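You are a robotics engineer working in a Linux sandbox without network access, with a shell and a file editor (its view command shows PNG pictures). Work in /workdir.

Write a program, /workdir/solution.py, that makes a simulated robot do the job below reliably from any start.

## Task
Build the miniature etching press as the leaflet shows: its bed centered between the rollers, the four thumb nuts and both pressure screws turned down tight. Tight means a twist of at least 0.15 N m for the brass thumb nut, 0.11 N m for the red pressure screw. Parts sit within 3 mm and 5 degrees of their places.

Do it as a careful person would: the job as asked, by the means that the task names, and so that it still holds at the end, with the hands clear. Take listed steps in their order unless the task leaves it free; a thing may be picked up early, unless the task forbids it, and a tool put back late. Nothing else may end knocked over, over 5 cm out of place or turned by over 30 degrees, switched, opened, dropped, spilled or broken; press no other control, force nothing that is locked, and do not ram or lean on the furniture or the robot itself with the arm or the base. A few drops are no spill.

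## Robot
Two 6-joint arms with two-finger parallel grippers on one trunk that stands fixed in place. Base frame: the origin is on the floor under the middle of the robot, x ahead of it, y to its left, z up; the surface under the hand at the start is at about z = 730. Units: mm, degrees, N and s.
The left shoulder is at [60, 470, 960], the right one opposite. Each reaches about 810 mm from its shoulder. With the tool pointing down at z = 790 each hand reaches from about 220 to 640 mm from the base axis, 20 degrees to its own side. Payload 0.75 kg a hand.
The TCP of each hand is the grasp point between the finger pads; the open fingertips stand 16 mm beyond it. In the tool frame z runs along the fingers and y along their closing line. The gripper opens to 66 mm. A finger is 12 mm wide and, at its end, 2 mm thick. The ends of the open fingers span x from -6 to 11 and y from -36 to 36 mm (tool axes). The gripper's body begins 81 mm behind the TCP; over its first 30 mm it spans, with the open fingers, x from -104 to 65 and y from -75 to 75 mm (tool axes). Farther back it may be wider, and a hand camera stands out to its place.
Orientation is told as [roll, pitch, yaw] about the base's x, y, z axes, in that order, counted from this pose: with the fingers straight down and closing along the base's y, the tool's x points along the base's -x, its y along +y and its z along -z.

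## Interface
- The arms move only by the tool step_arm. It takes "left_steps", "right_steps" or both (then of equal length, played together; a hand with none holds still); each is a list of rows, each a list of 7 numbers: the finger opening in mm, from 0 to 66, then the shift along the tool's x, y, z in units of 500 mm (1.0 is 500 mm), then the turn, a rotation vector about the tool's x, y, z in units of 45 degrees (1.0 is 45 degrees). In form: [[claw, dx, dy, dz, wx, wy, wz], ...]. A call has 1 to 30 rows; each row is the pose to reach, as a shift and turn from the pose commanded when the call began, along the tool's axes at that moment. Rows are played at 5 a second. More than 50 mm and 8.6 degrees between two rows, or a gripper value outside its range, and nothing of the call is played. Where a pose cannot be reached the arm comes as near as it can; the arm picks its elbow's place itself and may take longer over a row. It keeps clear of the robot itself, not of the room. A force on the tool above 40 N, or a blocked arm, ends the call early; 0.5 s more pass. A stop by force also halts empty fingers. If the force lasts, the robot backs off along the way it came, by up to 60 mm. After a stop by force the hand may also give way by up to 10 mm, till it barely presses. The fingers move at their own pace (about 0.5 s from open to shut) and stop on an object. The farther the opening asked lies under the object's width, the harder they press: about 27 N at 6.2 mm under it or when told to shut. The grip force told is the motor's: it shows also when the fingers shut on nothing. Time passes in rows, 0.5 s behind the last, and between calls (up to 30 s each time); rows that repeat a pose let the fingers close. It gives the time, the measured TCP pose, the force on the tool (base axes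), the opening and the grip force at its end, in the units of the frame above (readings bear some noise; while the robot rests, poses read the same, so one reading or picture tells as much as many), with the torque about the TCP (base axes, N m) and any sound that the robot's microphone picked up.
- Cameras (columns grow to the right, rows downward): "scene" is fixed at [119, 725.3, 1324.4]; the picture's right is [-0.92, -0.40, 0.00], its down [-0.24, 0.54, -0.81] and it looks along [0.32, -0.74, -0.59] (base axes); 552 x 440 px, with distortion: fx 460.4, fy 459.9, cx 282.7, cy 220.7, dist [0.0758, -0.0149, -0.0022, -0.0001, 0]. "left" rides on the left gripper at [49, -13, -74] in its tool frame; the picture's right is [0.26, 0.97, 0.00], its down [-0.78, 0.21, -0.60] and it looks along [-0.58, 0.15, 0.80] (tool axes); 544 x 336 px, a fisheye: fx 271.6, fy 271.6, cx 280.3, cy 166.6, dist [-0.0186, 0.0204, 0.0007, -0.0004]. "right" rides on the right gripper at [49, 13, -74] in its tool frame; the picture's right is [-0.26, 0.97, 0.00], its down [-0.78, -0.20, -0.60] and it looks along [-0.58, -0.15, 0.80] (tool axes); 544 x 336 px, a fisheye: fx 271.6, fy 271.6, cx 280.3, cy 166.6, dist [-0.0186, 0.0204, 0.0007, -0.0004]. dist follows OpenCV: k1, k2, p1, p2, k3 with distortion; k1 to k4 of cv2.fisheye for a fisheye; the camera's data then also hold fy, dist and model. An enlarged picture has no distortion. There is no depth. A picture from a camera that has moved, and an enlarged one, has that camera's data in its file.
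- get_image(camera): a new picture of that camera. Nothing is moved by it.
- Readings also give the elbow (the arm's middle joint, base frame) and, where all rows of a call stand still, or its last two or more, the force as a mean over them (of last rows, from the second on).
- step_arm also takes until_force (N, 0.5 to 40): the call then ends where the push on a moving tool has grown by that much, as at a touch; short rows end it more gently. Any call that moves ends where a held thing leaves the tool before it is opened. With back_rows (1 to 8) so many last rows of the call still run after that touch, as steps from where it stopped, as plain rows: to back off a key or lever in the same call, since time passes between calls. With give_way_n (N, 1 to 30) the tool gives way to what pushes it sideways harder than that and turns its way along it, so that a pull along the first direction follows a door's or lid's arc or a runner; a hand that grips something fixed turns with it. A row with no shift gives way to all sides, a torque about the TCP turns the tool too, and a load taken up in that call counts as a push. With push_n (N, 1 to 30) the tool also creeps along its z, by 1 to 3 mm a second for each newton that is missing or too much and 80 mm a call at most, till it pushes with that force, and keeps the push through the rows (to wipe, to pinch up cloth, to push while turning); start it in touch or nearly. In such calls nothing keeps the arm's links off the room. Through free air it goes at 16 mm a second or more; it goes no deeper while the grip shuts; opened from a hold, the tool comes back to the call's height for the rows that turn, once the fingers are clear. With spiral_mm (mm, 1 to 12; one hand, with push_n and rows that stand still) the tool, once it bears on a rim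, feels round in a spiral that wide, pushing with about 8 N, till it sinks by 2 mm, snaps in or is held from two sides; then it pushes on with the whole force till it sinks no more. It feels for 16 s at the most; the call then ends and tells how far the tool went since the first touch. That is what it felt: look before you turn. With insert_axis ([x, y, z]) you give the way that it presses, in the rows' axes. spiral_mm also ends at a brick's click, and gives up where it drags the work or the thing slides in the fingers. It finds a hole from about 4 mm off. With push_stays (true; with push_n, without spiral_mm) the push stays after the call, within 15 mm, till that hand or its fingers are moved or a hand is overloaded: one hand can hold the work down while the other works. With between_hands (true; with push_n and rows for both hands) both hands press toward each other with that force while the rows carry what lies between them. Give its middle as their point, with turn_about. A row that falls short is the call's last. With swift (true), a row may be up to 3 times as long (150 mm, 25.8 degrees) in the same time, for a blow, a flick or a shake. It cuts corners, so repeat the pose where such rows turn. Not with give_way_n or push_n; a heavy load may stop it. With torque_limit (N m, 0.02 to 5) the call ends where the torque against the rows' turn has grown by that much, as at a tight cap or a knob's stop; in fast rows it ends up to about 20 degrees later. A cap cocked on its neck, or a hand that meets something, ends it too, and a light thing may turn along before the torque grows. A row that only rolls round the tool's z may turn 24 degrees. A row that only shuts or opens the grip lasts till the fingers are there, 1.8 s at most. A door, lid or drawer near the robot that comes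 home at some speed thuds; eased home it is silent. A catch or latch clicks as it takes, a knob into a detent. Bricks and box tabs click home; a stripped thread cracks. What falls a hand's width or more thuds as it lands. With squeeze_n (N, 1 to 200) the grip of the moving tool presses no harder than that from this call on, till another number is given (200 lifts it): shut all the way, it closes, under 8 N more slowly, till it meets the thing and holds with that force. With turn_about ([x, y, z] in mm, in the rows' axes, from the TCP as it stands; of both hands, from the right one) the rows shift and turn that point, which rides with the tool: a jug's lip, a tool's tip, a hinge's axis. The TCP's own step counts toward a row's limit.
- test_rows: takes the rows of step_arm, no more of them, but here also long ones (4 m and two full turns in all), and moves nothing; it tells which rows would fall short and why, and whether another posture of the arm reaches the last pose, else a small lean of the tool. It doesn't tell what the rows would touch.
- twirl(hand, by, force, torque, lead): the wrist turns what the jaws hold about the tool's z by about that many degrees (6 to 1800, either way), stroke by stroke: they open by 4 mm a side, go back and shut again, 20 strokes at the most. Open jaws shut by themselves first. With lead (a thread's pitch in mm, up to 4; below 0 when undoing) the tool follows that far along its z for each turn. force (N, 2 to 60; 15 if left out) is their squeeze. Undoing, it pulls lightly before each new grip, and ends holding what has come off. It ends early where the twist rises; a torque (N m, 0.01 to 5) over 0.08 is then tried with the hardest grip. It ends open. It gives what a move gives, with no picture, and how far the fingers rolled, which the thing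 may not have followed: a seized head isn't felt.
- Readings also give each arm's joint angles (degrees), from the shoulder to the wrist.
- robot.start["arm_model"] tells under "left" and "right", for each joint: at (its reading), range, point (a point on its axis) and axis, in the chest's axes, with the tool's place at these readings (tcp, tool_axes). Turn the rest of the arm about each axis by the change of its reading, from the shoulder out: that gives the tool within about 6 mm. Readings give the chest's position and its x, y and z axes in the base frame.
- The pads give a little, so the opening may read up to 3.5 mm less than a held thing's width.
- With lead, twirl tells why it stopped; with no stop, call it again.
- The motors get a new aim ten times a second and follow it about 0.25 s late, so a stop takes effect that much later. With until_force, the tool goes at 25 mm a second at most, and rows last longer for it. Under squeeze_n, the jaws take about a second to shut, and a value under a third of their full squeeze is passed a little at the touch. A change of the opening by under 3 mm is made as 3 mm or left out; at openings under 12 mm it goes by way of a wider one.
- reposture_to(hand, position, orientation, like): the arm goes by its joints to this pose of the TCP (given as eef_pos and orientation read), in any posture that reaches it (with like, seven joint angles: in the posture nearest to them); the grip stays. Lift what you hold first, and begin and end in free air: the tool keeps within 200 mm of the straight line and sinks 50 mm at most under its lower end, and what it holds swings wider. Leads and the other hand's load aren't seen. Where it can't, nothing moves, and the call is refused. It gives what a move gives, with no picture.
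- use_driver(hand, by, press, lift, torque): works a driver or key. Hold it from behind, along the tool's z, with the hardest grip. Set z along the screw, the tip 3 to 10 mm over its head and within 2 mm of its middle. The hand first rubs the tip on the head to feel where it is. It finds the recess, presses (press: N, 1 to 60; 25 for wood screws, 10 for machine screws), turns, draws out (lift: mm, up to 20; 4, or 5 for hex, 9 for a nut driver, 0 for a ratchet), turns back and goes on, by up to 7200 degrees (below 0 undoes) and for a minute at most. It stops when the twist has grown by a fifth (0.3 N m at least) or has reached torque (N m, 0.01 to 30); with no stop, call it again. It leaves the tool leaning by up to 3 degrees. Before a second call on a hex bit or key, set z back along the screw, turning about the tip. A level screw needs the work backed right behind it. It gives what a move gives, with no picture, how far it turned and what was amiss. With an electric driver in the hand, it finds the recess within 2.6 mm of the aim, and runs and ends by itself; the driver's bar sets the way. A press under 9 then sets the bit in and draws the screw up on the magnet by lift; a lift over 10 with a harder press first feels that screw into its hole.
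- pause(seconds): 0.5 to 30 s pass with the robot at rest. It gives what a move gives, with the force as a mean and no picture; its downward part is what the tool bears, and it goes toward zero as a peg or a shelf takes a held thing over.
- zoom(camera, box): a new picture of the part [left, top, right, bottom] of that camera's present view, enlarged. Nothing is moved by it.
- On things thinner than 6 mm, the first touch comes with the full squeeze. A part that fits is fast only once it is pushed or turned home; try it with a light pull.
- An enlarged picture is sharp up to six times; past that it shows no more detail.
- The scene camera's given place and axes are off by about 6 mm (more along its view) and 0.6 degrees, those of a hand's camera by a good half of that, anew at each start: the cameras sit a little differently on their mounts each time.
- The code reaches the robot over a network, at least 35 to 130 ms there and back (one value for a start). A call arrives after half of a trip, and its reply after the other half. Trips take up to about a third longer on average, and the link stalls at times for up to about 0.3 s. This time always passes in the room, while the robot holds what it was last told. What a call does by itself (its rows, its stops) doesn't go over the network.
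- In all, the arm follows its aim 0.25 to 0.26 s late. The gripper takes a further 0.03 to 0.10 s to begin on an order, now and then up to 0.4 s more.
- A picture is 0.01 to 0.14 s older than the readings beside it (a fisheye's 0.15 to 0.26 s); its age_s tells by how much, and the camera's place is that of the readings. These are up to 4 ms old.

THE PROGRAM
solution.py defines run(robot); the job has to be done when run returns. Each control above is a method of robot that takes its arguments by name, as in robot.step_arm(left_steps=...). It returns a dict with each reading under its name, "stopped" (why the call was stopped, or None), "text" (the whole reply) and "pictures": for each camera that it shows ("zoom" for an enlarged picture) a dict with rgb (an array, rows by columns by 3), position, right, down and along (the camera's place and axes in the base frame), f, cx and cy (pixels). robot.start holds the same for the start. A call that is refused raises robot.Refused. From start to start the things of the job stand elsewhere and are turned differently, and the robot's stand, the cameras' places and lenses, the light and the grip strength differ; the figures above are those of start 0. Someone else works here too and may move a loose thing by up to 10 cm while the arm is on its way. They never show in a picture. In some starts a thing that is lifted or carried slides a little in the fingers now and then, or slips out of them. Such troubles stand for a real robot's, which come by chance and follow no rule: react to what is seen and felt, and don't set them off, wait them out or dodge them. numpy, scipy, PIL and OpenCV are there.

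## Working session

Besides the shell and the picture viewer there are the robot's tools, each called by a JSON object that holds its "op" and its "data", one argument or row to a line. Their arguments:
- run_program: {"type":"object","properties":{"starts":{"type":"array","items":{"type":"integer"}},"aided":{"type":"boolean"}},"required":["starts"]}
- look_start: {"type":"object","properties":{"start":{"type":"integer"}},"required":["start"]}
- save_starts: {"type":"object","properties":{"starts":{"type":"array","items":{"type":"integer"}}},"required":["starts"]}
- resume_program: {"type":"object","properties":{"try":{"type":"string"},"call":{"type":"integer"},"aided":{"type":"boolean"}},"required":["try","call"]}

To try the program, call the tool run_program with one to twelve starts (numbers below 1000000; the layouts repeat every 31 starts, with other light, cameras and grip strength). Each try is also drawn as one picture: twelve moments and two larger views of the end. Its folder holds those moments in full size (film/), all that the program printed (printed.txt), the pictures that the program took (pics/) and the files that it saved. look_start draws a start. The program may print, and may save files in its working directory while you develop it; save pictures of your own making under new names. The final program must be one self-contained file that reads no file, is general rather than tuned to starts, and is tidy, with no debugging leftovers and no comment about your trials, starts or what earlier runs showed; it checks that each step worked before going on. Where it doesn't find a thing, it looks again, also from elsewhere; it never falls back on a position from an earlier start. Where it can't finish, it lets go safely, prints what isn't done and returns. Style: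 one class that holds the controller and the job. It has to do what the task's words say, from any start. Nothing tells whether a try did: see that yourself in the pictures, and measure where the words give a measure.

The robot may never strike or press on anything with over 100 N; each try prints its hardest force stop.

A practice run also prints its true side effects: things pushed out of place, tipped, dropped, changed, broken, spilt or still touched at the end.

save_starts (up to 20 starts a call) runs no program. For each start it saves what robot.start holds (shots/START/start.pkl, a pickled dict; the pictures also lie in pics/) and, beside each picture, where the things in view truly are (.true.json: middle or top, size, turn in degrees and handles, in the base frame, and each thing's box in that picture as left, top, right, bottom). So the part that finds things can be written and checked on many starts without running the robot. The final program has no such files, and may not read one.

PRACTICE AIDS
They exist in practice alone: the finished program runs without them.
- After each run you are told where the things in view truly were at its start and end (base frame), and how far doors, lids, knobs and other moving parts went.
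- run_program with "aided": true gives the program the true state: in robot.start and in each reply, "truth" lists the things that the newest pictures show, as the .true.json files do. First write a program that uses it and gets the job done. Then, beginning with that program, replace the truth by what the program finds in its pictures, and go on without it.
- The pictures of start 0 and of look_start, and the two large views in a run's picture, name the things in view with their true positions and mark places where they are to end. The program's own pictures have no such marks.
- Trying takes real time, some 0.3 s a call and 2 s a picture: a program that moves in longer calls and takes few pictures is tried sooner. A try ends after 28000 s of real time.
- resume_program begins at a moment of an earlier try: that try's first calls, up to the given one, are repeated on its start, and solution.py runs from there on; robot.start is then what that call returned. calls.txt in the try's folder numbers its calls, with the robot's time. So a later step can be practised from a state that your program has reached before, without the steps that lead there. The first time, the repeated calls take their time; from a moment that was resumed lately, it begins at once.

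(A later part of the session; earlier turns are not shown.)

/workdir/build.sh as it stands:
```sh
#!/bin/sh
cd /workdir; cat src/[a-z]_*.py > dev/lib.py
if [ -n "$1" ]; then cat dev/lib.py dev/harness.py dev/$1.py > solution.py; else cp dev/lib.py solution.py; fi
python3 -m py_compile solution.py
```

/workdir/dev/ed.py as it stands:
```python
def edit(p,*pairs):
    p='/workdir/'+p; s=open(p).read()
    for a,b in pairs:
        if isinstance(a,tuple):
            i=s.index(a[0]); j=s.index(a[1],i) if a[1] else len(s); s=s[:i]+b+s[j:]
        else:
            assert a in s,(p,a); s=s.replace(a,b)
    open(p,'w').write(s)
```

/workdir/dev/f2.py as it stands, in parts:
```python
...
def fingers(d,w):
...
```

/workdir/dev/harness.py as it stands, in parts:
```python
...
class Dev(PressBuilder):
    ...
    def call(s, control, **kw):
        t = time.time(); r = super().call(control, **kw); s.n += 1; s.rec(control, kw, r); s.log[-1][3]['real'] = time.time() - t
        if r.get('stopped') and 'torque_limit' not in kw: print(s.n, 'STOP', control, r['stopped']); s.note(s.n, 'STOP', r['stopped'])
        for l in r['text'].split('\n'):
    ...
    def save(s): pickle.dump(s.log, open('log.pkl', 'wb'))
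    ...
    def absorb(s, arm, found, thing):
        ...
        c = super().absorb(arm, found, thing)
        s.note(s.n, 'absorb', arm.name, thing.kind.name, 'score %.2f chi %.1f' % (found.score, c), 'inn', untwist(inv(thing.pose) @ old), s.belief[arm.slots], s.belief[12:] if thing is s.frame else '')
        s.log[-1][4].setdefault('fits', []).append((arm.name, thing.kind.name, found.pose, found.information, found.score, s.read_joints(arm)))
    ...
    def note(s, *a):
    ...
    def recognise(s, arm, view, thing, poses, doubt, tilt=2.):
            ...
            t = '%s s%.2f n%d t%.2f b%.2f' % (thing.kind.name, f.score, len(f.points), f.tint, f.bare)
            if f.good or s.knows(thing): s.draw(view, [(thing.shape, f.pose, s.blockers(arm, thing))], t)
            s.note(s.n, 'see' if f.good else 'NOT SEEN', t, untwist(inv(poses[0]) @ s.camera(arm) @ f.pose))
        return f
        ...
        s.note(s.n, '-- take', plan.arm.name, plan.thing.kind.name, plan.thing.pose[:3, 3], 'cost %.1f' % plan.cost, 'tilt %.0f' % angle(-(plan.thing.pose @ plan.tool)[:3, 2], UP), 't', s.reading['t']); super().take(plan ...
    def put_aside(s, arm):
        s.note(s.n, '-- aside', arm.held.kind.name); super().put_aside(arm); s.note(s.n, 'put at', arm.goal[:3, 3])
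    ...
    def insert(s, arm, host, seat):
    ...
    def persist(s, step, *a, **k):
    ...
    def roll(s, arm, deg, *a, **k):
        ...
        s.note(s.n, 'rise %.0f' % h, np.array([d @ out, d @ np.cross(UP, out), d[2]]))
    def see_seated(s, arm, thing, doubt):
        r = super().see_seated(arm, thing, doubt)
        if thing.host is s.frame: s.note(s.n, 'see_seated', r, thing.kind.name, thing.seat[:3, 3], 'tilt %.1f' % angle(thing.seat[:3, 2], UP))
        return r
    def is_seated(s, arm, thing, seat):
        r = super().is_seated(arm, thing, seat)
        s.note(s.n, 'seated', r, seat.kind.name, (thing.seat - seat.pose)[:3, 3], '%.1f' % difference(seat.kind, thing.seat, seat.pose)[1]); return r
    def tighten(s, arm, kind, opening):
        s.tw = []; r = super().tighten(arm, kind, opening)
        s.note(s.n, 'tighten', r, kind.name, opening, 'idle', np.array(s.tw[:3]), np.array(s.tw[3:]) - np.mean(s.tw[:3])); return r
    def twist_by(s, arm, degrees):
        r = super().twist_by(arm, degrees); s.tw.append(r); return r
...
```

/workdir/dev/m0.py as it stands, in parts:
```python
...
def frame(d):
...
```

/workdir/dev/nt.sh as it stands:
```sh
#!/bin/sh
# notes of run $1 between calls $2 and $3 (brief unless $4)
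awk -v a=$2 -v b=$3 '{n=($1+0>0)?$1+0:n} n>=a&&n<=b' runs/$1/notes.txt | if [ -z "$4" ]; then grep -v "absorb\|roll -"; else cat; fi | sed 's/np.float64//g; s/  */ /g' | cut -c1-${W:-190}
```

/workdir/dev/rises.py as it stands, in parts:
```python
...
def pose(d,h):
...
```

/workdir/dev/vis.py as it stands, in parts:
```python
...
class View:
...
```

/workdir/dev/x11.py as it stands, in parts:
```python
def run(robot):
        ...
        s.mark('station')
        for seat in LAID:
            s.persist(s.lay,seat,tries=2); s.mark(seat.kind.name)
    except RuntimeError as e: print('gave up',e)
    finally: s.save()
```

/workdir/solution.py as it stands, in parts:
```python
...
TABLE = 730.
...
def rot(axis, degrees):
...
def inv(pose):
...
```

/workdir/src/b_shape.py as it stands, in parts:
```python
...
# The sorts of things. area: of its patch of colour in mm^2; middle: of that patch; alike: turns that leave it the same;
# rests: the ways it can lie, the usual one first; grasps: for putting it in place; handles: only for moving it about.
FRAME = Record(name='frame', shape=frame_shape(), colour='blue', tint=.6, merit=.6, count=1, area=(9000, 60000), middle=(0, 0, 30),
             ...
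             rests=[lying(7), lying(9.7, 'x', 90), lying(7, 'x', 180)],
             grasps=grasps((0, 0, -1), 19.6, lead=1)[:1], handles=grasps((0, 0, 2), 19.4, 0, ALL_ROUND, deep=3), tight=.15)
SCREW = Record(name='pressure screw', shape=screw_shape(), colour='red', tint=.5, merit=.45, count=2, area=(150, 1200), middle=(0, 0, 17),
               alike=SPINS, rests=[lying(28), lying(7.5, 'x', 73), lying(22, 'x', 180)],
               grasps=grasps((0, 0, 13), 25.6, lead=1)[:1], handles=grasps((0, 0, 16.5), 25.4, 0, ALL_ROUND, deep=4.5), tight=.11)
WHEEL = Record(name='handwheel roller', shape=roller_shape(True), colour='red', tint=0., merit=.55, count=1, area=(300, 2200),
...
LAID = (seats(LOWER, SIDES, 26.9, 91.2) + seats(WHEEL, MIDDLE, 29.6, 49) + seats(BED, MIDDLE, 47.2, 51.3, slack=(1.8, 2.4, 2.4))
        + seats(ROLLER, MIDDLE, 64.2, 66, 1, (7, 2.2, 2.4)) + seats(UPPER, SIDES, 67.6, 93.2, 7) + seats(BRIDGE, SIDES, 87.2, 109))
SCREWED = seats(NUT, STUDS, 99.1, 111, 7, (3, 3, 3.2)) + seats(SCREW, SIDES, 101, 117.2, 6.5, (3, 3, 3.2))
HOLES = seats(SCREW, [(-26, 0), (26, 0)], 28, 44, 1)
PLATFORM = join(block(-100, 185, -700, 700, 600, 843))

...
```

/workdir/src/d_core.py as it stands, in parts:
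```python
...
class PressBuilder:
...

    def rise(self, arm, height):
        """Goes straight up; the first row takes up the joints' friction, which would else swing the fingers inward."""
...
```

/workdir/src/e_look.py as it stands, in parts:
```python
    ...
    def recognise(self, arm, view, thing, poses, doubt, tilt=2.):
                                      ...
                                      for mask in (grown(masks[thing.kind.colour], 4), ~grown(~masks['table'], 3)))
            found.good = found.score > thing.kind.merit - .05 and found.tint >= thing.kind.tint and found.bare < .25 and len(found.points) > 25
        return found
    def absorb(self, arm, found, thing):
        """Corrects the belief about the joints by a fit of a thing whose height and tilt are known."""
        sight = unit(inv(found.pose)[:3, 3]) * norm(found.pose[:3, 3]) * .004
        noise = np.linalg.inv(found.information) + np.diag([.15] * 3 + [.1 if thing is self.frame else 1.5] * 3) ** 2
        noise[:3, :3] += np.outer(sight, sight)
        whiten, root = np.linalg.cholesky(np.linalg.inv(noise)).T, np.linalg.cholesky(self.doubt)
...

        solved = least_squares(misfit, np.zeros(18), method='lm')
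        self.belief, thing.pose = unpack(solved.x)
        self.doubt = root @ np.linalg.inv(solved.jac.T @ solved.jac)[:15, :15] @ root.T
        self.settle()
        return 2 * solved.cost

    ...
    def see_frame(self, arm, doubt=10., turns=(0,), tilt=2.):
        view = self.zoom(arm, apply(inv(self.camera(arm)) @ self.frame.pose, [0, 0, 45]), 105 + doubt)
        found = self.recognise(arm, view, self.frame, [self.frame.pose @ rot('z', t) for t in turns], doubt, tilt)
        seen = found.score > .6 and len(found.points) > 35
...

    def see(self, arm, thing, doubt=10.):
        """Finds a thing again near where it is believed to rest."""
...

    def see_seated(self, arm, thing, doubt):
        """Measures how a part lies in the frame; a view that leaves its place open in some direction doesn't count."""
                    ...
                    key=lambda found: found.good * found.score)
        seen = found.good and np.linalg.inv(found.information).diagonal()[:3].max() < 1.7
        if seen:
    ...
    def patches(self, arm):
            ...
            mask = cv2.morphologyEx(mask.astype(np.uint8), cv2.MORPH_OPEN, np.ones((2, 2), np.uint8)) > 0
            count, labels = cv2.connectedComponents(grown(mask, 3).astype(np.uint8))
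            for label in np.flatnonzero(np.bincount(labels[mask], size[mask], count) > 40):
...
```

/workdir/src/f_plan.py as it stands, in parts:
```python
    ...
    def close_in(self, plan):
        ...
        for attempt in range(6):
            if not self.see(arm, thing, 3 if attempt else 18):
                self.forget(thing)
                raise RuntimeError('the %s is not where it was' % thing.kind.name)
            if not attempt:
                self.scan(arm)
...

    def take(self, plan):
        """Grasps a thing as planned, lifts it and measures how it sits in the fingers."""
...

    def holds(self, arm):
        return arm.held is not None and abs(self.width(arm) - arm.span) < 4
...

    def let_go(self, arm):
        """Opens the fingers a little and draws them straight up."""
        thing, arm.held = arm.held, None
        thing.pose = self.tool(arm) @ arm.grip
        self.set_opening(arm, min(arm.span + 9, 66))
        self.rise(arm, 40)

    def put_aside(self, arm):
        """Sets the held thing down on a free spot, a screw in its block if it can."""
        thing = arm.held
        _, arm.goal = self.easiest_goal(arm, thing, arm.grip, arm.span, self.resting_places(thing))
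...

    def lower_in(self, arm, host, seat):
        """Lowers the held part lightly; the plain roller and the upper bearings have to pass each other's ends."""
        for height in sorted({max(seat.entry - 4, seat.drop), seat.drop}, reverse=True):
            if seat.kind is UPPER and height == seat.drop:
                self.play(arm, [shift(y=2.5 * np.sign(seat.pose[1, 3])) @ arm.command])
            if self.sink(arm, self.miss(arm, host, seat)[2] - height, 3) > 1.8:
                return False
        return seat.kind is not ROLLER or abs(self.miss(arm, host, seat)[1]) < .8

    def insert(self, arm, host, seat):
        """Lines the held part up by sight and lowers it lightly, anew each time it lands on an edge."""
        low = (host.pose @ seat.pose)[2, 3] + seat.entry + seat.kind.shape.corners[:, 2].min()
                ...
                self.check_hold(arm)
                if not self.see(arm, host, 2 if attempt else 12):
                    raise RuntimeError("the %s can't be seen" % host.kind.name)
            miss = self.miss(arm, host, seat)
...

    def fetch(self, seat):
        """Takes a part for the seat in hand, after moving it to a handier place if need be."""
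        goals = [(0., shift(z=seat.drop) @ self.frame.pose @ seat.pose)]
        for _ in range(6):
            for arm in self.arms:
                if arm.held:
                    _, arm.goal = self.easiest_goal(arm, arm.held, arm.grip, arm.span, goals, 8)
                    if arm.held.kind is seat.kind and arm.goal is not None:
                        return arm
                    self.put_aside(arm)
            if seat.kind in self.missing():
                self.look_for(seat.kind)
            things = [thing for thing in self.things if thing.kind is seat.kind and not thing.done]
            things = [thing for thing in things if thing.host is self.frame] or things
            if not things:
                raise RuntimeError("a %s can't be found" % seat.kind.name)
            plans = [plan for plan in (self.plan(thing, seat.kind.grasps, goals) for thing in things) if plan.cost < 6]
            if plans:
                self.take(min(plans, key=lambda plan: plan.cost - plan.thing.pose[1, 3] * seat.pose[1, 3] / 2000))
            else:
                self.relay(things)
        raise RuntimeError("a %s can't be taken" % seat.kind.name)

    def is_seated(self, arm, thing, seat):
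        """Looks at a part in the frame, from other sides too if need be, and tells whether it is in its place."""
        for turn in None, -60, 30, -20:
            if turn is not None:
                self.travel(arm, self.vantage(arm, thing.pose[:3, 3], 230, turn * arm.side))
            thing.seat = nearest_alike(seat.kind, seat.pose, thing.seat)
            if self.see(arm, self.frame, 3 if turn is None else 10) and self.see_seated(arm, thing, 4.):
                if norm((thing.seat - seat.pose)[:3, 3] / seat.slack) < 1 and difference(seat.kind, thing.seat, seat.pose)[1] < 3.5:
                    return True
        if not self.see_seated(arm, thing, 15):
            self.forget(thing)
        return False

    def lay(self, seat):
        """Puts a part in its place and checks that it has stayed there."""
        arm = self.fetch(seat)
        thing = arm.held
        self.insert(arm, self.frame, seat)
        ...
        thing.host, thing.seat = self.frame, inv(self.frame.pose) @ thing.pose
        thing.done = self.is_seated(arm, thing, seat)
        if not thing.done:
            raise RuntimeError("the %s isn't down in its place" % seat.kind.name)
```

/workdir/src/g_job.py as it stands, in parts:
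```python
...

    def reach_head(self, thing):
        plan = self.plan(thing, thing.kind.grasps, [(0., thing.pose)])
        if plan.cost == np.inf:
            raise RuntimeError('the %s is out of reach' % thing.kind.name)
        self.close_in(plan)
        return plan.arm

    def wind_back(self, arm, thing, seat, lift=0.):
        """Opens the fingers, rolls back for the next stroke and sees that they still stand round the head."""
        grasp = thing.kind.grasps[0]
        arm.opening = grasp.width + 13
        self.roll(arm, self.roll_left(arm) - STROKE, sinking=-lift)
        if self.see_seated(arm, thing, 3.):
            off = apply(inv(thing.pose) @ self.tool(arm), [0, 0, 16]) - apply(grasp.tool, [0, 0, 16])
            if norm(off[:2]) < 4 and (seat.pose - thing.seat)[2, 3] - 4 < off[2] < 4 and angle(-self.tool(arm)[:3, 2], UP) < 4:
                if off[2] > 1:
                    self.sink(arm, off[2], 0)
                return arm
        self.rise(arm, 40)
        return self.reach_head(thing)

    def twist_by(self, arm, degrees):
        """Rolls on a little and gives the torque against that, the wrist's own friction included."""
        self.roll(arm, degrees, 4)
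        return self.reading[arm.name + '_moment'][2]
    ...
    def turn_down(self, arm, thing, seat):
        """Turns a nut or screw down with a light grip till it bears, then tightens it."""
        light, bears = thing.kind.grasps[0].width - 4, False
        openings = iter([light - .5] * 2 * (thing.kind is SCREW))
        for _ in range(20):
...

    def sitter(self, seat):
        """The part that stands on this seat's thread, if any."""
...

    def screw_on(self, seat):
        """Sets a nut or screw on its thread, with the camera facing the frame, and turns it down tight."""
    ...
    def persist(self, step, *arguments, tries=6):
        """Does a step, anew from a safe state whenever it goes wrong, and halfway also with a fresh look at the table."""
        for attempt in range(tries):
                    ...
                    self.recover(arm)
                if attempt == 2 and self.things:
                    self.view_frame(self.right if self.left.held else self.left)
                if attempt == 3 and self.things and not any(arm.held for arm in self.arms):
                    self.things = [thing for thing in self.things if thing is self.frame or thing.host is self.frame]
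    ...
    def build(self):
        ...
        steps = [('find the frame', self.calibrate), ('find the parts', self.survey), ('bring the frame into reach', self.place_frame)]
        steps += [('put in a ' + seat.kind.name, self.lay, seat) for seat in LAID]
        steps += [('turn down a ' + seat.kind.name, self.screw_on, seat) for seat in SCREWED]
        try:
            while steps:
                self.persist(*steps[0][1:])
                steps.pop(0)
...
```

```bash
cd /workdir
python3 - <<'E'
exec(open('dev/ed.py').read())
edit('src/b_shape.py',
 ("seats(ROLLER, MIDDLE, 64.2, 66, 1, (7, 2.2, 2.4))","seats(ROLLER, MIDDLE, 64.2, 66, 1, (2.8, 1.5, 2.4))"),
 ("deep=3), tight=.15)","deep=3), pinch=5.5, tight=.15)"),
 ("deep=4.5), tight=.11)","deep=4.5), pinch=4.3, tight=.11)"),
 ("# rests: the ways it can lie, the usual one first; grasps: for putting it in place; handles: only for moving it about.",
  "# rests: the ways it can lie, the usual one first; grasps: for putting it in place; handles: only for moving it about;\n# pinch: how far under its width the fingers shut to spin it; tight: the twist that it needs in N m."))
edit('src/d_core.py',
 (("    def rise(self, arm, height):",None),'''    def rising_droop(self, arm):
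        """By how much the joints lag behind their command while the hand goes up."""
        return np.array([0, norm(wrist(arm.side, self.tool(arm))) / 235, .95, 0, -.1, 0])

    def relax(self, arm):
        """Commands the pose that the hand has, so that it no longer strains against what it touches."""
        self.play(arm, [self.aim(arm, self.tool(arm), (DROOP + self.rising_droop(arm)) / 2)])

    def rise(self, arm, height):
        """Goes straight up; the first row takes up the joints' friction, which would else swing the fingers inward."""
        here, droop = self.tool(arm), self.rising_droop(arm)
        commands = [self.aim(arm, self.drawn_in(arm, shift(z=z) @ here), droop) for z in np.r_[0, 3, 7, np.arange(12, height, 10), height] if z <= height]
        self.play(arm, [blend(arm.command, commands[0], .5), *commands])
'''))
edit('src/e_look.py',
 ("found.good = found.score > thing.kind.merit - .05 and found.tint >= thing.kind.tint and found.bare < .25 and len(found.points) > 25",
  "found.good = (found.score > thing.kind.merit - .05 and found.tint >= thing.kind.tint and len(found.points) > 25\n"
  "                          and found.bare < (.45 if found.score > .72 else .25))"),
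 ('''"""Corrects the belief about the joints by a fit of a thing whose height and tilt are known."""''',
  '''"""Corrects the belief about the joints by a fit of a thing whose height and tilt are known.

        A sight of the frame that the joints can't explain means that it has been moved.
        """'''),
 ("""method='lm')
""","""method='lm')
        if thing is self.frame and solved.cost > 7 and self.doubt[12, 12] < 50:
            self.loosen_frame(10, 8)
            return self.absorb(arm, found, thing)
"""),
 (("        found = self.recognise(arm, view, self.frame, [self.frame.pose @ rot('z', t)","    def see(self"),
'''        for doubt, turns in (doubt, turns), (doubt + 15, sorted({*turns, -10, -5, 5, 10})):
            found = self.recognise(arm, view, self.frame, [self.frame.pose @ rot('z', turn) for turn in turns], doubt, tilt)
            if found.score > .6 and len(found.points) > (35 if doubt > 3 else 15):
                self.absorb(arm, found, self.frame)
                return True
        return False

'''),
 ("count, labels = cv2.connectedComponents(grown(mask, 3).astype(np.uint8))",
  "boss = masks['brass'] & (colour == BRIDGE.colour)\n            count, labels = cv2.connectedComponents(grown(mask | boss, 3).astype(np.uint8))"))
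edit('src/f_plan.py',
 ('''            if not self.see(arm, thing, 3 if attempt else 18):
                self.forget(thing)
''','''            if not self.see(arm, thing, 3 if attempt else 18):
                if thing.host is not self.frame or not any(self.sightings(arm, thing)):
                    self.forget(thing)
'''),
 (("    def take(self, plan):","    def holds("),'''    def grip(self, plan):
        """Shuts the fingers on a thing as planned."""
        arm, thing = plan.arm, plan.thing
        self.close_in(plan)
        self.set_opening(arm, 0)
        if abs(self.width(arm) - plan.width + 1) > 3:
            if thing.host is not self.frame:
                self.forget(thing)
            raise RuntimeError('the grasp missed')
        arm.held, arm.span = thing, self.width(arm)
        arm.grip = aligned(nearest_alike(thing.kind, inv(self.tool(arm)) @ thing.pose, plan.grip), plan.grip[1, :3], [0, 1, 0])
        arm.grip[1, 3] = plan.grip[1, 3]

    def take(self, plan):
        """Grips a thing, lifts it and measures how it sits in the fingers."""
        arm = plan.arm
        self.grip(plan)
        arm.held.host = None
        self.doubt[arm.slots, arm.slots] += np.eye(6) * .15
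        self.rise(arm, 40)
        self.check_hold(arm, 4)

'''),
 (("    def let_go(self, arm):","    def put_aside("),'''    def let_go(self, arm):
        """Opens the fingers, at first so little that a roller can't get away, and draws them straight up."""
        self.relax(arm)
        thing, arm.held = arm.held, None
        thing.pose = self.tool(arm) @ arm.grip
        for more in 3.5, 9:
            self.set_opening(arm, min(arm.span + more, 66))
        self.rise(arm, 40)

'''),
 ('''                if not self.see(arm, host, 2 if attempt else 12):
''','''                if not self.see(arm, host, 2 if attempt else 12) and not attempt:
'''),
 (("    def fetch(self, seat):",None),'''    def fetch(self, seat):
        """Takes a part for the seat in hand, after moving it to a handier place if need be."""
        goals = [(0., shift(z=seat.drop) @ self.frame.pose @ seat.pose)]
        for _ in range(6):
            if seat.kind in self.missing():
                self.look_for(seat.kind)
            things = [thing for thing in self.things if thing.kind is seat.kind and not thing.done]
            things = [thing for thing in things if thing.host is self.frame] or things
            if not things:
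                raise RuntimeError("no %s can be found" % seat.kind.name)
            least = min(grasp.cost + self.easiest_goal(arm, things[0], grasp.grip, grasp.width, goals)[0]
                        for arm, grasp in product(self.arms, seat.kind.grasps))
            if least == np.inf:
                raise RuntimeError("the %s's place isn't free" % seat.kind.name)
            arm = next((arm for arm in self.arms if arm.held), None)
            if arm:
                _, arm.goal = self.easiest_goal(arm, arm.held, arm.grip, arm.span, goals, least + 7)
                if arm.held.kind is seat.kind and arm.goal is not None:
                    return arm
                self.put_aside(arm)
                continue
            plans = [plan for plan in (self.plan(thing, seat.kind.grasps, goals) for thing in things) if plan.cost < least + 5]
            if plans:
                self.take(min(plans, key=lambda plan: plan.cost - plan.thing.pose[1, 3] * seat.pose[1, 3] / 2000))
            else:
                self.relay(things)
        raise RuntimeError("no %s can be taken" % seat.kind.name)

    def sitter(self, seat):
        """The part that stands about in this place, if any."""
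        return next((thing for thing in self.things if thing.kind is seat.kind and thing.host is self.frame
                     and norm((thing.seat - seat.pose)[:2, 3]) < 3 + seat.kind.shape.radius / 10
                     and difference(seat.kind, thing.seat, seat.pose)[1] < 8), None)

    def sightings(self, arm, thing, turns=(-60, 30, -20)):
        """Looks at a part in the frame from one side after another (None: from here), and tells each time whether it showed."""
        for turn in turns:
            if turn is not None:
                self.travel(arm, self.vantage(arm, thing.pose[:3, 3], 230, turn * arm.side))
            yield self.see(arm, self.frame, 3 if turn is None else 10) and self.see_seated(arm, thing, 4.)

    def verdict(self, arm, thing, seat, turns):
        """Above zero if most views show the part in its place, below zero if most show it off."""
        votes = 0
        for seen in self.sightings(arm, thing, turns):
            if seen:
                off = np.linalg.norm((thing.seat - seat.pose)[:3, 3] / seat.slack, 4)
                votes += 1 if off < 1 and difference(seat.kind, thing.seat, seat.pose)[1] < 3.5 else -1
            if not -2 < votes < 1:
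                break
        return votes

    def confirm(self, arm, thing, seat):
        """Checks that a part that has just been let go is in its place."""
        thing.seat = nearest_alike(seat.kind, seat.pose, thing.seat)
        votes = self.verdict(arm, thing, seat, (None, -60, 30, -20, 60))
        thing.done = votes > 0
        if votes == 0 and not self.see_seated(arm, thing, 15):
            self.forget(thing)
        if not thing.done:
            raise RuntimeError("the %s isn't down in its place" % seat.kind.name)

    def plan_in_place(self, thing, choices):
        plan = self.plan(thing, choices, [(0., thing.pose)])
        if plan.cost == np.inf:
            raise RuntimeError('the %s is out of reach' % thing.kind.name)
        return plan

    def slide(self, thing, seat):
        """Grips the bed or the plain roller where it lies and slides it to its place."""
        plan = self.plan_in_place(thing, thing.kind.grasps)
        self.grip(plan)
        arm, arm.goal = plan.arm, thing.pose
        try:
            self.see_held(arm)
            for _ in range(12):
                miss = self.miss(arm, self.frame, seat)[:2]
                if norm(miss) < .6:
                    break
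                self.play(arm, [shift(*-unit(miss) * np.clip(norm(miss), 1, 2)) @ arm.command])
        finally:
            self.let_go(arm)
        return arm

    def press_home(self, thing):
        """Presses a bearing down with the shut fingertips."""
        options = [(*self.easiest(arm, [thing.pose @ grasp.tool for grasp in PRESSES], 0, thing), arm) for arm in self.arms]
        _, tool, arm = min(options, key=lambda option: option[0])
        if tool is None:
            raise RuntimeError('the %s is out of reach' % thing.kind.name)
        tool, arm.opening = inv(self.frame.pose) @ tool, 0
        self.travel(arm, self.drawn_in(arm, shift(z=60) @ self.frame.pose @ tool))
        self.see(arm, self.frame, 12)
        for share in 1, .6:
            self.hop(arm, shift(z=6) @ self.frame.pose @ tool, share=share)
        self.sink(arm, 18)
        self.rise(arm, 40)
        self.set_opening(arm, 40)
        return arm

    def lay(self, seat):
        """Puts a part in its place, or rights one that has come to lie nearly so, and checks it."""
        thing = self.sitter(seat)
        height = (thing.seat - seat.pose)[2, 3] if thing else np.inf
        if seat.kind in (BED, ROLLER) and height < 2.4:
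            arm = self.slide(thing, seat)
        elif seat.kind is UPPER and height < 9:
            arm = self.press_home(thing)
        else:
            arm = self.fetch(seat)
            thing = arm.held
            self.insert(arm, self.frame, seat)
            self.let_go(arm)
            thing.host = self.frame
        thing.seat = inv(self.frame.pose) @ thing.pose
        self.confirm(arm, thing, seat)

    def recheck(self, seat):
        """Rights the bed or the plain roller if a later step has shifted it."""
        thing = self.sitter(seat)
        if thing and self.verdict(self.right, thing, seat, (-60, 30, -20)) < 0:
            self.lay(seat)
'''))
edit('src/b_shape.py',
 ("PLATFORM =","PRESSES = grasps((0, 0, 10.9), 0, 0, (0, -10, 10)) + grasps((0, 0, 10.9), 0, 90, (0, -10, 10))\nPLATFORM ="))
edit('src/g_job.py',
 (("    def reach_head(self, thing):","    def twist_by("),'''    def reach_head(self, thing):
        plan = self.plan_in_place(thing, thing.kind.grasps)
        self.close_in(plan)
        return plan.arm

    def tip_offset(self, arm, thing):
        """How far the fingertips are from where they should grip a head."""
        return apply(inv(thing.pose) @ self.tool(arm), [0, 0, 16]) - apply(thing.kind.grasps[0].tool, [0, 0, 16])

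    def wind_back(self, arm, thing, seat, lift=0.):
        """Opens the fingers, rolls back for the next stroke and sees that they still stand round the head."""
        arm.opening = thing.kind.grasps[0].width + 13
        if norm(self.tip_offset(arm, thing)[:2]) < 7:
            self.roll(arm, self.roll_left(arm) - STROKE, sinking=-lift)
            if self.see_seated(arm, thing, 3.):
                off = self.tip_offset(arm, thing)
                if norm(off[:2]) < 4 and (seat.pose - thing.seat)[2, 3] - 4 < off[2] < 4 and angle(-self.tool(arm)[:3, 2], UP) < 4:
                    if off[2] > 1:
                        self.sink(arm, off[2], 0)
                    return arm
        self.rise(arm, 40)
        return self.reach_head(thing)

'''),
 ("light, bears = thing.kind.grasps[0].width - 4, False","light, bears = thing.kind.grasps[0].width - thing.kind.pinch, False"),
 ("[light - .5]","[light - .2]"),
 (("    def sitter(self, seat):","    def screw_on("),""),
 ('''        thing.done = self.is_seated(arm, thing, seat)
        if not thing.done:
            raise RuntimeError("the %s isn't down in its place" % seat.kind.name)
''','''        self.confirm(arm, thing, seat)
'''),
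 ("tries=6","tries=9"),
 ("and halfway also with a fresh look at the table","and now and then with a fresh look at the table"),
 ("if attempt == 2 and self.things:","if attempt % 3 == 2 and self.things:"),
 ("if attempt == 3 and self.things and","if attempt in (4, 7) and self.things and"),
 (("        steps += [('put in a '","        try:\n            while steps"),'''        for seat in LAID:
            steps.append(('put in the ' + seat.kind.name, self.lay, seat))
            if seat is FIRST_UPPER:
                steps.append(('check the plain roller', self.recheck, ROLLER_SEAT))
        steps.append(('check the bed', self.recheck, BED_SEAT))
        steps += [('turn down a ' + seat.kind.name, self.screw_on, seat) for seat in SCREWED]
'''))
edit('src/b_shape.py',("SCREWED =","BED_SEAT, ROLLER_SEAT, FIRST_UPPER = LAID[3:6]\nSCREWED ="))
edit('dev/harness.py',
 (("    def is_seated(","    def tighten("),'''    def verdict(s, arm, thing, seat, turns):
        r = super().verdict(arm, thing, seat, turns)
        s.note(s.n, 'seated', r, seat.kind.name, (thing.seat - seat.pose)[:3, 3], '%.1f' % difference(seat.kind, thing.seat, seat.pose)[1], 'TRUE', s.truth_of(thing)); return r
    def truth_of(s, thing):
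        T = getattr(s, 'truth', {}); fr = [t for t in T.get('all', []) if 'frame' in t['name']]
        if not fr: return ''
        F = shift(*fr[0]['centre'][:2], TABLE) @ rot('z', fr[0]['yaw'] + 90); word = thing.kind.name.split()[0] if thing.kind.name.split()[0] not in ('thumb', 'pressure') else thing.kind.name.split()[1]
        c = [apply(inv(F), t['centre']) for t in T['all'] if word in t['name'] and 'block' not in t['name']]
        return min(c, key=lambda p: norm(p - thing.seat[:3, 3])).round(1) if c else ''
    def slide(s, thing, seat):
        s.note(s.n, '-- slide', thing.kind.name, (thing.seat - seat.pose)[:3, 3]); return super().slide(thing, seat)
    def press_home(s, thing):
        s.note(s.n, '-- press', thing.kind.name, thing.seat[:3, 3]); return super().press_home(thing)
    def let_go(s, arm):
        k = arm.held.kind.name; p = s.tool(arm); n = s.n; super().let_go(arm); h = arm.name + '_eef_pos'; P = [np.array(e[3][h]) for e in s.log[-5:] if h in e[3]]
        s.note(s.n, 'let go', k, *np.diff(P, axis=0))
'''),
 ("        if r.get('stopped') and 'torque_limit'","        if r.get('truth') is not None:\n            tr = r['truth']; s.truth = {'all': sum(tr.values(), []) if isinstance(tr, dict) else tr}\n        if r.get('stopped') and 'torque_limit'"),
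 ("s.note(s.n, 'absorb', arm.name","s.note(s.n, 'absorb' if c < 14 else 'JUMP', arm.name"))
E
cat > dev/x17.py <<'E'
def run(robot):
    s=Dev(robot,'039_start0/state_410')
    ROLLER_SEAT.slack=(7,2.2,2.4)
    try:
        s.persist(s.lay,LAID[5],tries=3)
        ROLLER_SEAT.slack=(.3,.3,.3)
        try: s.persist(s.recheck,ROLLER_SEAT,tries=1)
        except RuntimeError as e: s.recover(s.right); s.recover(s.left)
        s.persist(s.lay,LAID[6],tries=3)
        for seat in LAID[7:]: s.persist(s.lay,seat,tries=3)
        BED_SEAT.pose=shift(4)@BED_SEAT.pose
        s.persist(s.recheck,BED_SEAT,tries=2)
        BED_SEAT.pose=shift(-4)@BED_SEAT.pose
        s.persist(s.recheck,BED_SEAT,tries=2)
    except RuntimeError as e: print('gave up',e)
    finally: s.save()
E
./build.sh x17; grep -n "truth" runs/038_start2/solution.py | head -5
```

```text
1798:        truth=robot.start.get('truth') or []
1808:    for u in r.get('truth') or []: s.__dict__.setdefault('seen',{})[(u['name'],tuple(np.round(u['centre'][:2],-1)))]=u
```

```bash
cd /workdir; python3 - <<'E'
exec(open('dev/ed.py').read())
edit('src/e_look.py',
 (("    def see_seated(","        seen = found.good and np"),'''    def see_seated(self, arm, thing, doubt, others=()):
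        """Measures how a part lies in the frame, trying other likely places too; a view that leaves it open doesn't count."""
        view = self.zoom_on(arm, thing, doubt)
        starts = [(thing.pose, slack) for slack in {min(doubt, 2), doubt}] + [(self.frame.pose @ other, 2) for other in others]
        found = max((self.recognise(arm, view, thing, [pose], slack, slack / 2) for pose, slack in starts),
                    key=lambda found: found.good * found.score)
'''))
edit('src/f_plan.py',
 ("def sightings(self, arm, thing, turns=(-60, 30, -20)):","def sightings(self, arm, thing, turns=(-60, 30, -20), others=()):"),
 ("self.see_seated(arm, thing, 4.)","self.see_seated(arm, thing, 4., others)"),
 ('''        votes = 0
        for seen in self.sightings(arm, thing, turns):''','''        votes, place = 0, nearest_alike(seat.kind, seat.pose, thing.seat)
        for seen in self.sightings(arm, thing, turns, [shift(z=height) @ place for height in (0, 3, 6)]):'''),
 ('''        thing.seat = nearest_alike(seat.kind, seat.pose, thing.seat)
        votes =''','''        votes ='''),
 ('''            thing.host = self.frame
        thing.seat = inv(self.frame.pose) @ thing.pose
''','''        thing.host, thing.seat = self.frame, nearest_alike(seat.kind, seat.pose, inv(self.frame.pose) @ thing.pose)
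'''))
edit('dev/harness.py',("def see_seated(s, arm, thing, doubt):\n        r = super().see_seated(arm, thing, doubt)","def see_seated(s, arm, thing, doubt, *a):\n        r = super().see_seated(arm, thing, doubt, *a)"),
 ("if f.good or s.knows(thing): s.draw","if (f.good or s.knows(thing)) and (getattr(s, 'drawn', (0, 0))[0] != s.n or f.score > s.drawn[1]): s.drawn = s.n, f.score; s.draw"),
 ("            s.note(s.n, 'see' if f.good","            if thing.host is not s.frame: s.note(s.n, 'see' if f.good"),
 ("'see_seated', r, thing.kind.name,","'see_seated', r, 's%.2f' % (s.drawn[1] if getattr(s, 'drawn', (0,))[0] == s.n else 0), thing.kind.name,"))
E
./build.sh x17
```

```text
(no output)
```

{"op": "resume_program", "data": {
  "try": "039_start0",
  "call": 410,
  "aided": true
}}

```text
start 0: the program ran to its end; ended at 963 s after 372 calls; force stops 0; side effects: none; picture: runs/040_start0/film.png
truly, at the start (base frame, mm): handwheel roller middle [567.0, -182.0, 755.0], turned -78.0 degrees; miniature press bed middle [525.0, 153.0, 734.0], turned -96.0 degrees; plain steel roller middle [631.0, -158.0, 755.0], turned -78.0 degrees; brass lower bearing middle [387.0, -50.0, 739.0], turned -52.0 degrees; black upper bearing middle [461.0, 235.0, 741.0], turned 49.0 degrees; press bridge middle [509.0, 373.0, 736.0], turned 41.0 degrees; brass lower bearing middle [623.0, 229.0, 739.0], turned 142.0 degrees; black upper bearing middle [547.0, 237.0, 741.0], turned -111.0 degrees; press bridge middle [367.0, 377.0, 736.0], turned -75.0 degrees; brass thumb nut middle [458.0, -87.0, 737.0], turned -87.0 degrees; brass thumb nut middle [347.0, -114.0, 737.0], turned -63.0 degrees; red pressure screw middle [482.0, -220.0, 758.0],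 turned -107.0 degrees; brass thumb nut middle [387.0, -219.0, 737.0], turned -67.0 degrees; brass thumb nut middle [333.0, -214.0, 737.0], turned -107.0 degrees; red pressure screw middle [467.0, -270.0, 758.0], turned -107.0 degrees; screw block middle [475.0, -245.0, 741.0], turned -107.0 degrees
truly, at the end (base frame, mm): handwheel roller middle [323.0, -21.0, 759.0], turned -86.0 degrees; miniature press bed middle [322.0, -12.0, 776.0], turned 94.0 degrees; plain steel roller middle [322.0, -13.0, 793.0], turned -85.0 degrees; black upper bearing middle [454.0, 237.0, 741.0], turned 59.0 degrees; press bridge middle [509.0, 373.0, 736.0], turned 41.0 degrees; brass lower bearing middle [319.0, 30.0, 756.0], turned 95.0 degrees; black upper bearing middle [325.0, -54.0, 796.0], turned -86.0 degrees; press bridge middle [367.0, 377.0, 736.0], turned -75.0 degrees; brass thumb nut middle [458.0, -87.0, 737.0], turned -87.0 degrees; brass thumb nut middle [347.0, -114.0, 737.0], turned -63.0 degrees; red pressure screw middle [482.0, -220.0, 758.0], turned -107.0 degrees; brass thumb nut middle [387.0, -219.0, 737.0], turned -67.0 degrees; brass thumb nut middle [333.0, -214.0, 737.0], turned -107.0 degrees; red pressure screw middle [467.0, -270.0, 758.0], turned -107.0 degrees; miniature press frame middle [322.0, -12.0, 781.0], turned -86.0 degrees; screw block middle [475.0, -245.0, 741.0], turned -107.0 degrees
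473 once more: the upper bearing isn't down in its place
537 once more: the plain roller isn't down in its place
614 once more: no upper bearing can be taken
697 once more: no upper bearing can be taken
782 once more: no upper bearing can be taken
gave up no upper bearing can be taken
```

```bash
cd /workdir; W=170 dev/nt.sh 040_start0 410 575 | grep -v " id \|see frame\|hop err"
```

```text
410 -- take left upper bearing [468.38 237.83 741. ] cost 1.3 tilt 10 t 517.4
416 see upper bearing s0.85 n401 t0.88 b0.00 [ 0.73 3.06 -0.72 0.46 0.3 0.56]
419 see upper bearing s0.80 n682 t0.93 b0.01 [-0.07 -1.71 2.05 0.37 0.91 -0.18]
421 see upper bearing s0.80 n682 t0.92 b0.01 [0.26 0.12 0.25 0.62 0.71 0.07]
422 sink 11.2 short -0.5 moved [ -0.14 0.32 -11.69] F [-4.2, 2.1, 3.5]
424 rise 40 [-1.07 -0.18 39.48]
425 held upper bea s0.80 n548 change [-0.41 -0.05 2.03 -0.53 -1.27 -0.21] pos [ 5. -0.05 17.82] w 18.4
425 -- aside upper bearing
429 held upper bea s0.81 n538 change [ 0.01 -0.08 -0.02 0.08 0.07 -0.36] pos [ 5. -0.14 17.84] w 18.4
432 sink 8.2 short 4.0 moved [ 4.23 -1.98 -4.19] F [-9.6, 5.3, 12.8]
436 rise 40 [-0.1 -0.74 40.5 ]
436 let go upper bearing [ 0.1 -0.3 0. ] [-0.4 -0.2 0. ] [1.4 0. 0.2] [ 0.6 0.7 40.3]
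437 see upper bearing s0.87 n490 t0.89 b0.01 [-0.43 -0.92 2.6 -0.2 -0.41 0.45]
437 put at [460. 280. 741.]
437 -- take left upper bearing [553.57 240.68 741. ] cost 1.3 tilt 10 t 551.8
441 see upper bearing s0.89 n575 t0.88 b0.01 [ 5. 1.32 -1.75 0.2 -0.04 -0.61]
444 see upper bearing s0.75 n682 t0.92 b0.05 [-1.04 -1.5 0.65 1.38 0.75 0.15]
445 sink 8.3 short 0.1 moved [-0.01 0.26 -8.12] F [-1.7, 1.9, 3.1]
447 rise 40 [-1.29 -0.07 39.04]
448 held upper bea s0.80 n537 change [-0.37 0.22 0.06 0.59 0.66 -0.44] pos [ 3.49 -0.22 20.83] w 18.4
448 -- insert left upper bearing [ 0. -42. 67.6] t 564.5
452 held upper bea s0.80 n537 change [ 0.07 -0.03 0.15 -0.05 -0.07 -0.03] pos [ 3.54 -0.18 20.68] w 18.4
455 held upper bea s0.82 n536 change [-0.06 0.01 -0.12 0.11 0.06 -0.01] pos [ 3.5 -0.2 20.81] w 18.4
459 sink 7.4 short -0.1 moved [ 0.3 -0.48 -7.49] F [2.0, -2.2, 2.1]
462 sink 10.1 short 1.2 moved [ 0.3 -0.47 -8.9 ] F [0.1, -0.2, 4.6]
462 inserted [ 0.53 -0.77 8.2 0.51 0.1 0.24]
466 rise 40 [-1.12 0.55 40.44]
466 let go upper bearing [ 0. 0.1 -0.5] [ 0.3 -1.5 -0.1] [-0.2 0.5 0. ] [ 0.4 1.3 40.5]
468 see_seated True s0.84 upper bearing [ 0.48 -42.48 72.61] tilt 1.5
473 see_seated True s0.85 upper bearing [ 0.37 -42.55 74.42] tilt 1.9
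473 seated -2 upper bearing [ 0.37 -0.55 6.82] 1.9 TRUE [ 0.1 -42.1 72. ]
473 !!!! FAILED RuntimeError("the upper bearing isn't down in its place") t 590.5 ['lay', 'confirm']
475 -- press upper bearing [ 0.37 -42.55 74.42]
484 sink 18.0 short 5.2 moved [ 0.57 0.23 -12.76] F [0.5, 0.6, 15.3]
485 rise 40 [ 0.38 0.35 40.97]
488 see_seated True s0.83 upper bearing [ -0.43 -41.68 67.65] tilt 1.1
488 seated 1 upper bearing [-0.43 0.32 0.05] 1.2 TRUE [ 0.1 -41.1 66. ]
488 ==== MARK lay upper bearing t 612.5
493 see_seated True s0.84 plain roller [-1.62 -0.02 61.6 ] tilt 1.1
497 see_seated True s0.89 plain roller [-1.76 -0.15 63.36] tilt 0.2
497 seated -2 plain roller [-1.76 -0.15 -0.84] 2.3 TRUE [-2. 0.1 63. ]
497 -- slide plain roller [-1.76 -0.15 -0.84]
503 see_seated True s0.82 plain roller [-1.82 0.07 63.87] tilt 0.0
507 see_seated True s0.90 plain roller [-2.26 0.32 64.75] tilt 0.9
510 see_seated True s0.89 plain roller [-2.31 0.44 64.86] tilt 1.1
512 sink 21.2 short -0.1 moved [ -1.18 0.76 -21.3 ] F [0.0, 0.5, 2.4]
514 held plain rol s0.90 n112 change [-0.02 0.03 0.5 0.41 -0. 0.13] pos [ 2.61 -0.02 11.32] w 25.1
530 rise 40 [-0.36 -0.18 40.75]
530 let go plain roller [0. 0. 0.] [ 0.6 -1.2 0. ] [0. 0. 0.] [ 0.2 0.2 40.8]
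532 see_seated True s0.86 plain roller [-0.5 -0.21 64.54] tilt 0.6
537 see_seated True s0.89 plain roller [-0.37 -0.56 65.34] tilt 1.0
537 seated -2 plain roller [-0.37 -0.56 1.14] 1.6 TRUE [-0.1 -1. 63. ]
537 !!!! FAILED RuntimeError("the plain roller isn't down in its place") t 656.2 ['recheck', 'lay', 'confirm']
539 -- take left upper bearing [459.29 281.18 741. ] cost 0.0 tilt 0 t 658.7
542 see upper bearing s0.88 n439 t0.89 b0.06 [ 2.12 -0.17 2.25 0.11 -1.38 0.67]
545 see upper bearing s0.81 n683 t0.86 b0.01 [ 0.67 1.49 0.03 -1.03 -0.33 0.46]
547 see upper bearing s0.83 n646 t0.88 b0.02 [-0.07 -0.02 0.08 -0.66 -0.11 0.36]
549 see upper bearing s0.82 n670 t0.87 b0.01 [ 0.02 0.03 -0.27 -0.52 -0.19 -0.06]
551 sink 8.5 short -0.8 moved [ 0.14 -0.07 -9.32] F [-4.4, 4.0, 3.3]
553 rise 40 [-0.55 -0.42 39.73]
554 held upper bea s0.83 n537 change [-0.08 -0.12 1.16 -0.14 -0.33 -1.21] pos [ 2.27 -0.12 18.88] w 18.4
554 -- aside upper bearing
558 held upper bea s0.82 n537 change [-0. -0. -0.05 -0.01 -0.03 0.03] pos [ 2.27 -0.12 18.93] w 18.4
561 sink 9.2 short 3.0 moved [ 0.51 -0.09 -6.21] F [-7.9, 4.9, 10.5]
565 rise 40 [ 0.91 -0.33 41.39]
565 let go upper bearing [ 0.1 -0.1 -0.1] [0.9 0. 0.2] [-0.2 -0.4 -0.1] [ 1.3 0.2 41.4]
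566 see upper bearing s0.86 n395 t0.91 b0.01 [ 0.24 -0.48 1.9 -0.66 -0.35 1.44]
566 put at [480. 280. 741.]
566 -- take left upper bearing [479.76 282.71 741. ] cost 0.0 tilt 0 t 692.9
570 see upper bearing s0.89 n270 t0.89 b0.04 [-0.47 -0.61 -1.6 -0.47 -0.85 -0.3 ]
573 see upper bearing s0.81 n673 t0.87 b0.01 [ 0.99 0.95 -0.52 -0.72 -0.03 0.02]
574 sink 10.6 short -0.0 moved [ -0.15 0.09 -10.59] F [-3.3, 0.6, 2.2]
```

```bash
cd /workdir; python3 - <<'E'
exec(open('dev/ed.py').read())
edit('src/b_shape.py',("seats(UPPER, SIDES, 67.6, 93.2, 7)","seats(UPPER, SIDES, 67.6, 93.2, 12)"),
 ("BED_SEAT, ROLLER_SEAT, FIRST_UPPER = LAID[3:6]\n","BED_SEAT, ROLLER_SEAT, FIRST_UPPER = LAID[3:6]\nROLLER_TOP = TABLE + 77.2\n"))
edit('src/f_plan.py',
 (("    def lower_in(","        return seat.kind is not ROLLER"),'''    def lower_in(self, arm, host, seat):
        """Lowers the held part lightly. An upper bearing is edged past the plain roller's end, and the fingers stay above that."""
        drop = seat.drop
        if seat.kind is UPPER:
            drop = ROLLER_TOP + 2.5 - apply(self.over(arm, host, seat, 0), finger_shape(19).corners)[:, 2].min()
        for height in sorted({max(seat.entry - 4, drop), drop}, reverse=True):
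            if seat.kind is UPPER and height == drop:
                self.play(arm, [shift(y=2.5 * np.sign(seat.pose[1, 3])) @ arm.command])
            if self.sink(arm, self.miss(arm, host, seat)[2] - height, 3) > 1.8:
                return False
'''),
 ("elif seat.kind is UPPER and height < 9:","elif seat.kind is UPPER and height < 12:"))
E
sed -i 's/ROLLER_SEAT.slack=(.3,.3,.3)/ROLLER_SEAT.slack=(1.,1.5,2.4)/' dev/x17.py; ./build.sh x17
```

```text
(no output)
```

{"op": "resume_program", "data": {
  "try": "039_start0",
  "call": 410,
  "aided": true
}}

```text
start 0: the program ran to its end; ended at 836 s after 291 calls; force stops 0; side effects: none; picture: runs/041_start0/film.png
truly, at the start (base frame, mm): handwheel roller middle [567.0, -182.0, 755.0], turned -78.0 degrees; miniature press bed middle [525.0, 153.0, 734.0], turned -96.0 degrees; plain steel roller middle [631.0, -158.0, 755.0], turned -78.0 degrees; brass lower bearing middle [387.0, -50.0, 739.0], turned -52.0 degrees; black upper bearing middle [461.0, 235.0, 741.0], turned 49.0 degrees; press bridge middle [509.0, 373.0, 736.0], turned 41.0 degrees; brass lower bearing middle [623.0, 229.0, 739.0], turned 142.0 degrees; black upper bearing middle [547.0, 237.0, 741.0], turned -111.0 degrees; press bridge middle [367.0, 377.0, 736.0], turned -75.0 degrees; brass thumb nut middle [458.0, -87.0, 737.0], turned -87.0 degrees; brass thumb nut middle [347.0, -114.0, 737.0], turned -63.0 degrees; red pressure screw middle [482.0, -220.0, 758.0], turned -107.0 degrees; brass thumb nut middle [387.0, -219.0, 737.0], turned -67.0 degrees; brass thumb nut middle [333.0, -214.0, 737.0], turned -107.0 degrees; red pressure screw middle [467.0, -270.0, 758.0], turned -107.0 degrees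; screw block middle [475.0, -245.0, 741.0], turned -107.0 degrees
truly, at the end (base frame, mm): handwheel roller middle [322.0, -21.0, 759.0], turned -86.0 degrees; miniature press bed middle [321.0, -12.0, 776.0], turned 94.0 degrees; plain steel roller middle [321.0, -12.0, 793.0], turned -86.0 degrees; brass lower bearing middle [325.0, -54.0, 756.0], turned -86.0 degrees; black upper bearing middle [324.0, -54.0, 796.0], turned 94.0 degrees; press bridge middle [324.0, -54.0, 817.0], turned 94.0 degrees; brass lower bearing middle [319.0, 30.0, 756.0], turned 94.0 degrees; black upper bearing middle [318.0, 30.0, 796.0], turned -86.0 degrees; press bridge middle [318.0, 30.0, 817.0], turned -86.0 degrees; brass thumb nut middle [458.0, -87.0, 737.0], turned -87.0 degrees; red pressure screw middle [482.0, -220.0, 758.0], turned -107.0 degrees; brass thumb nut middle [387.0, -219.0, 737.0], turned -67.0 degrees; brass thumb nut middle [333.0, -214.0, 737.0], turned -107.0 degrees; miniature press frame middle [322.0, -12.0, 781.0], turned -86.0 degrees; screw block middle [475.0, -245.0, 741.0], turned -107.0 degrees; roller rest middle [593.0, -164.0, 743.0], turned -78.0 degrees
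541 once more: the upper bearing isn't down in its place
```

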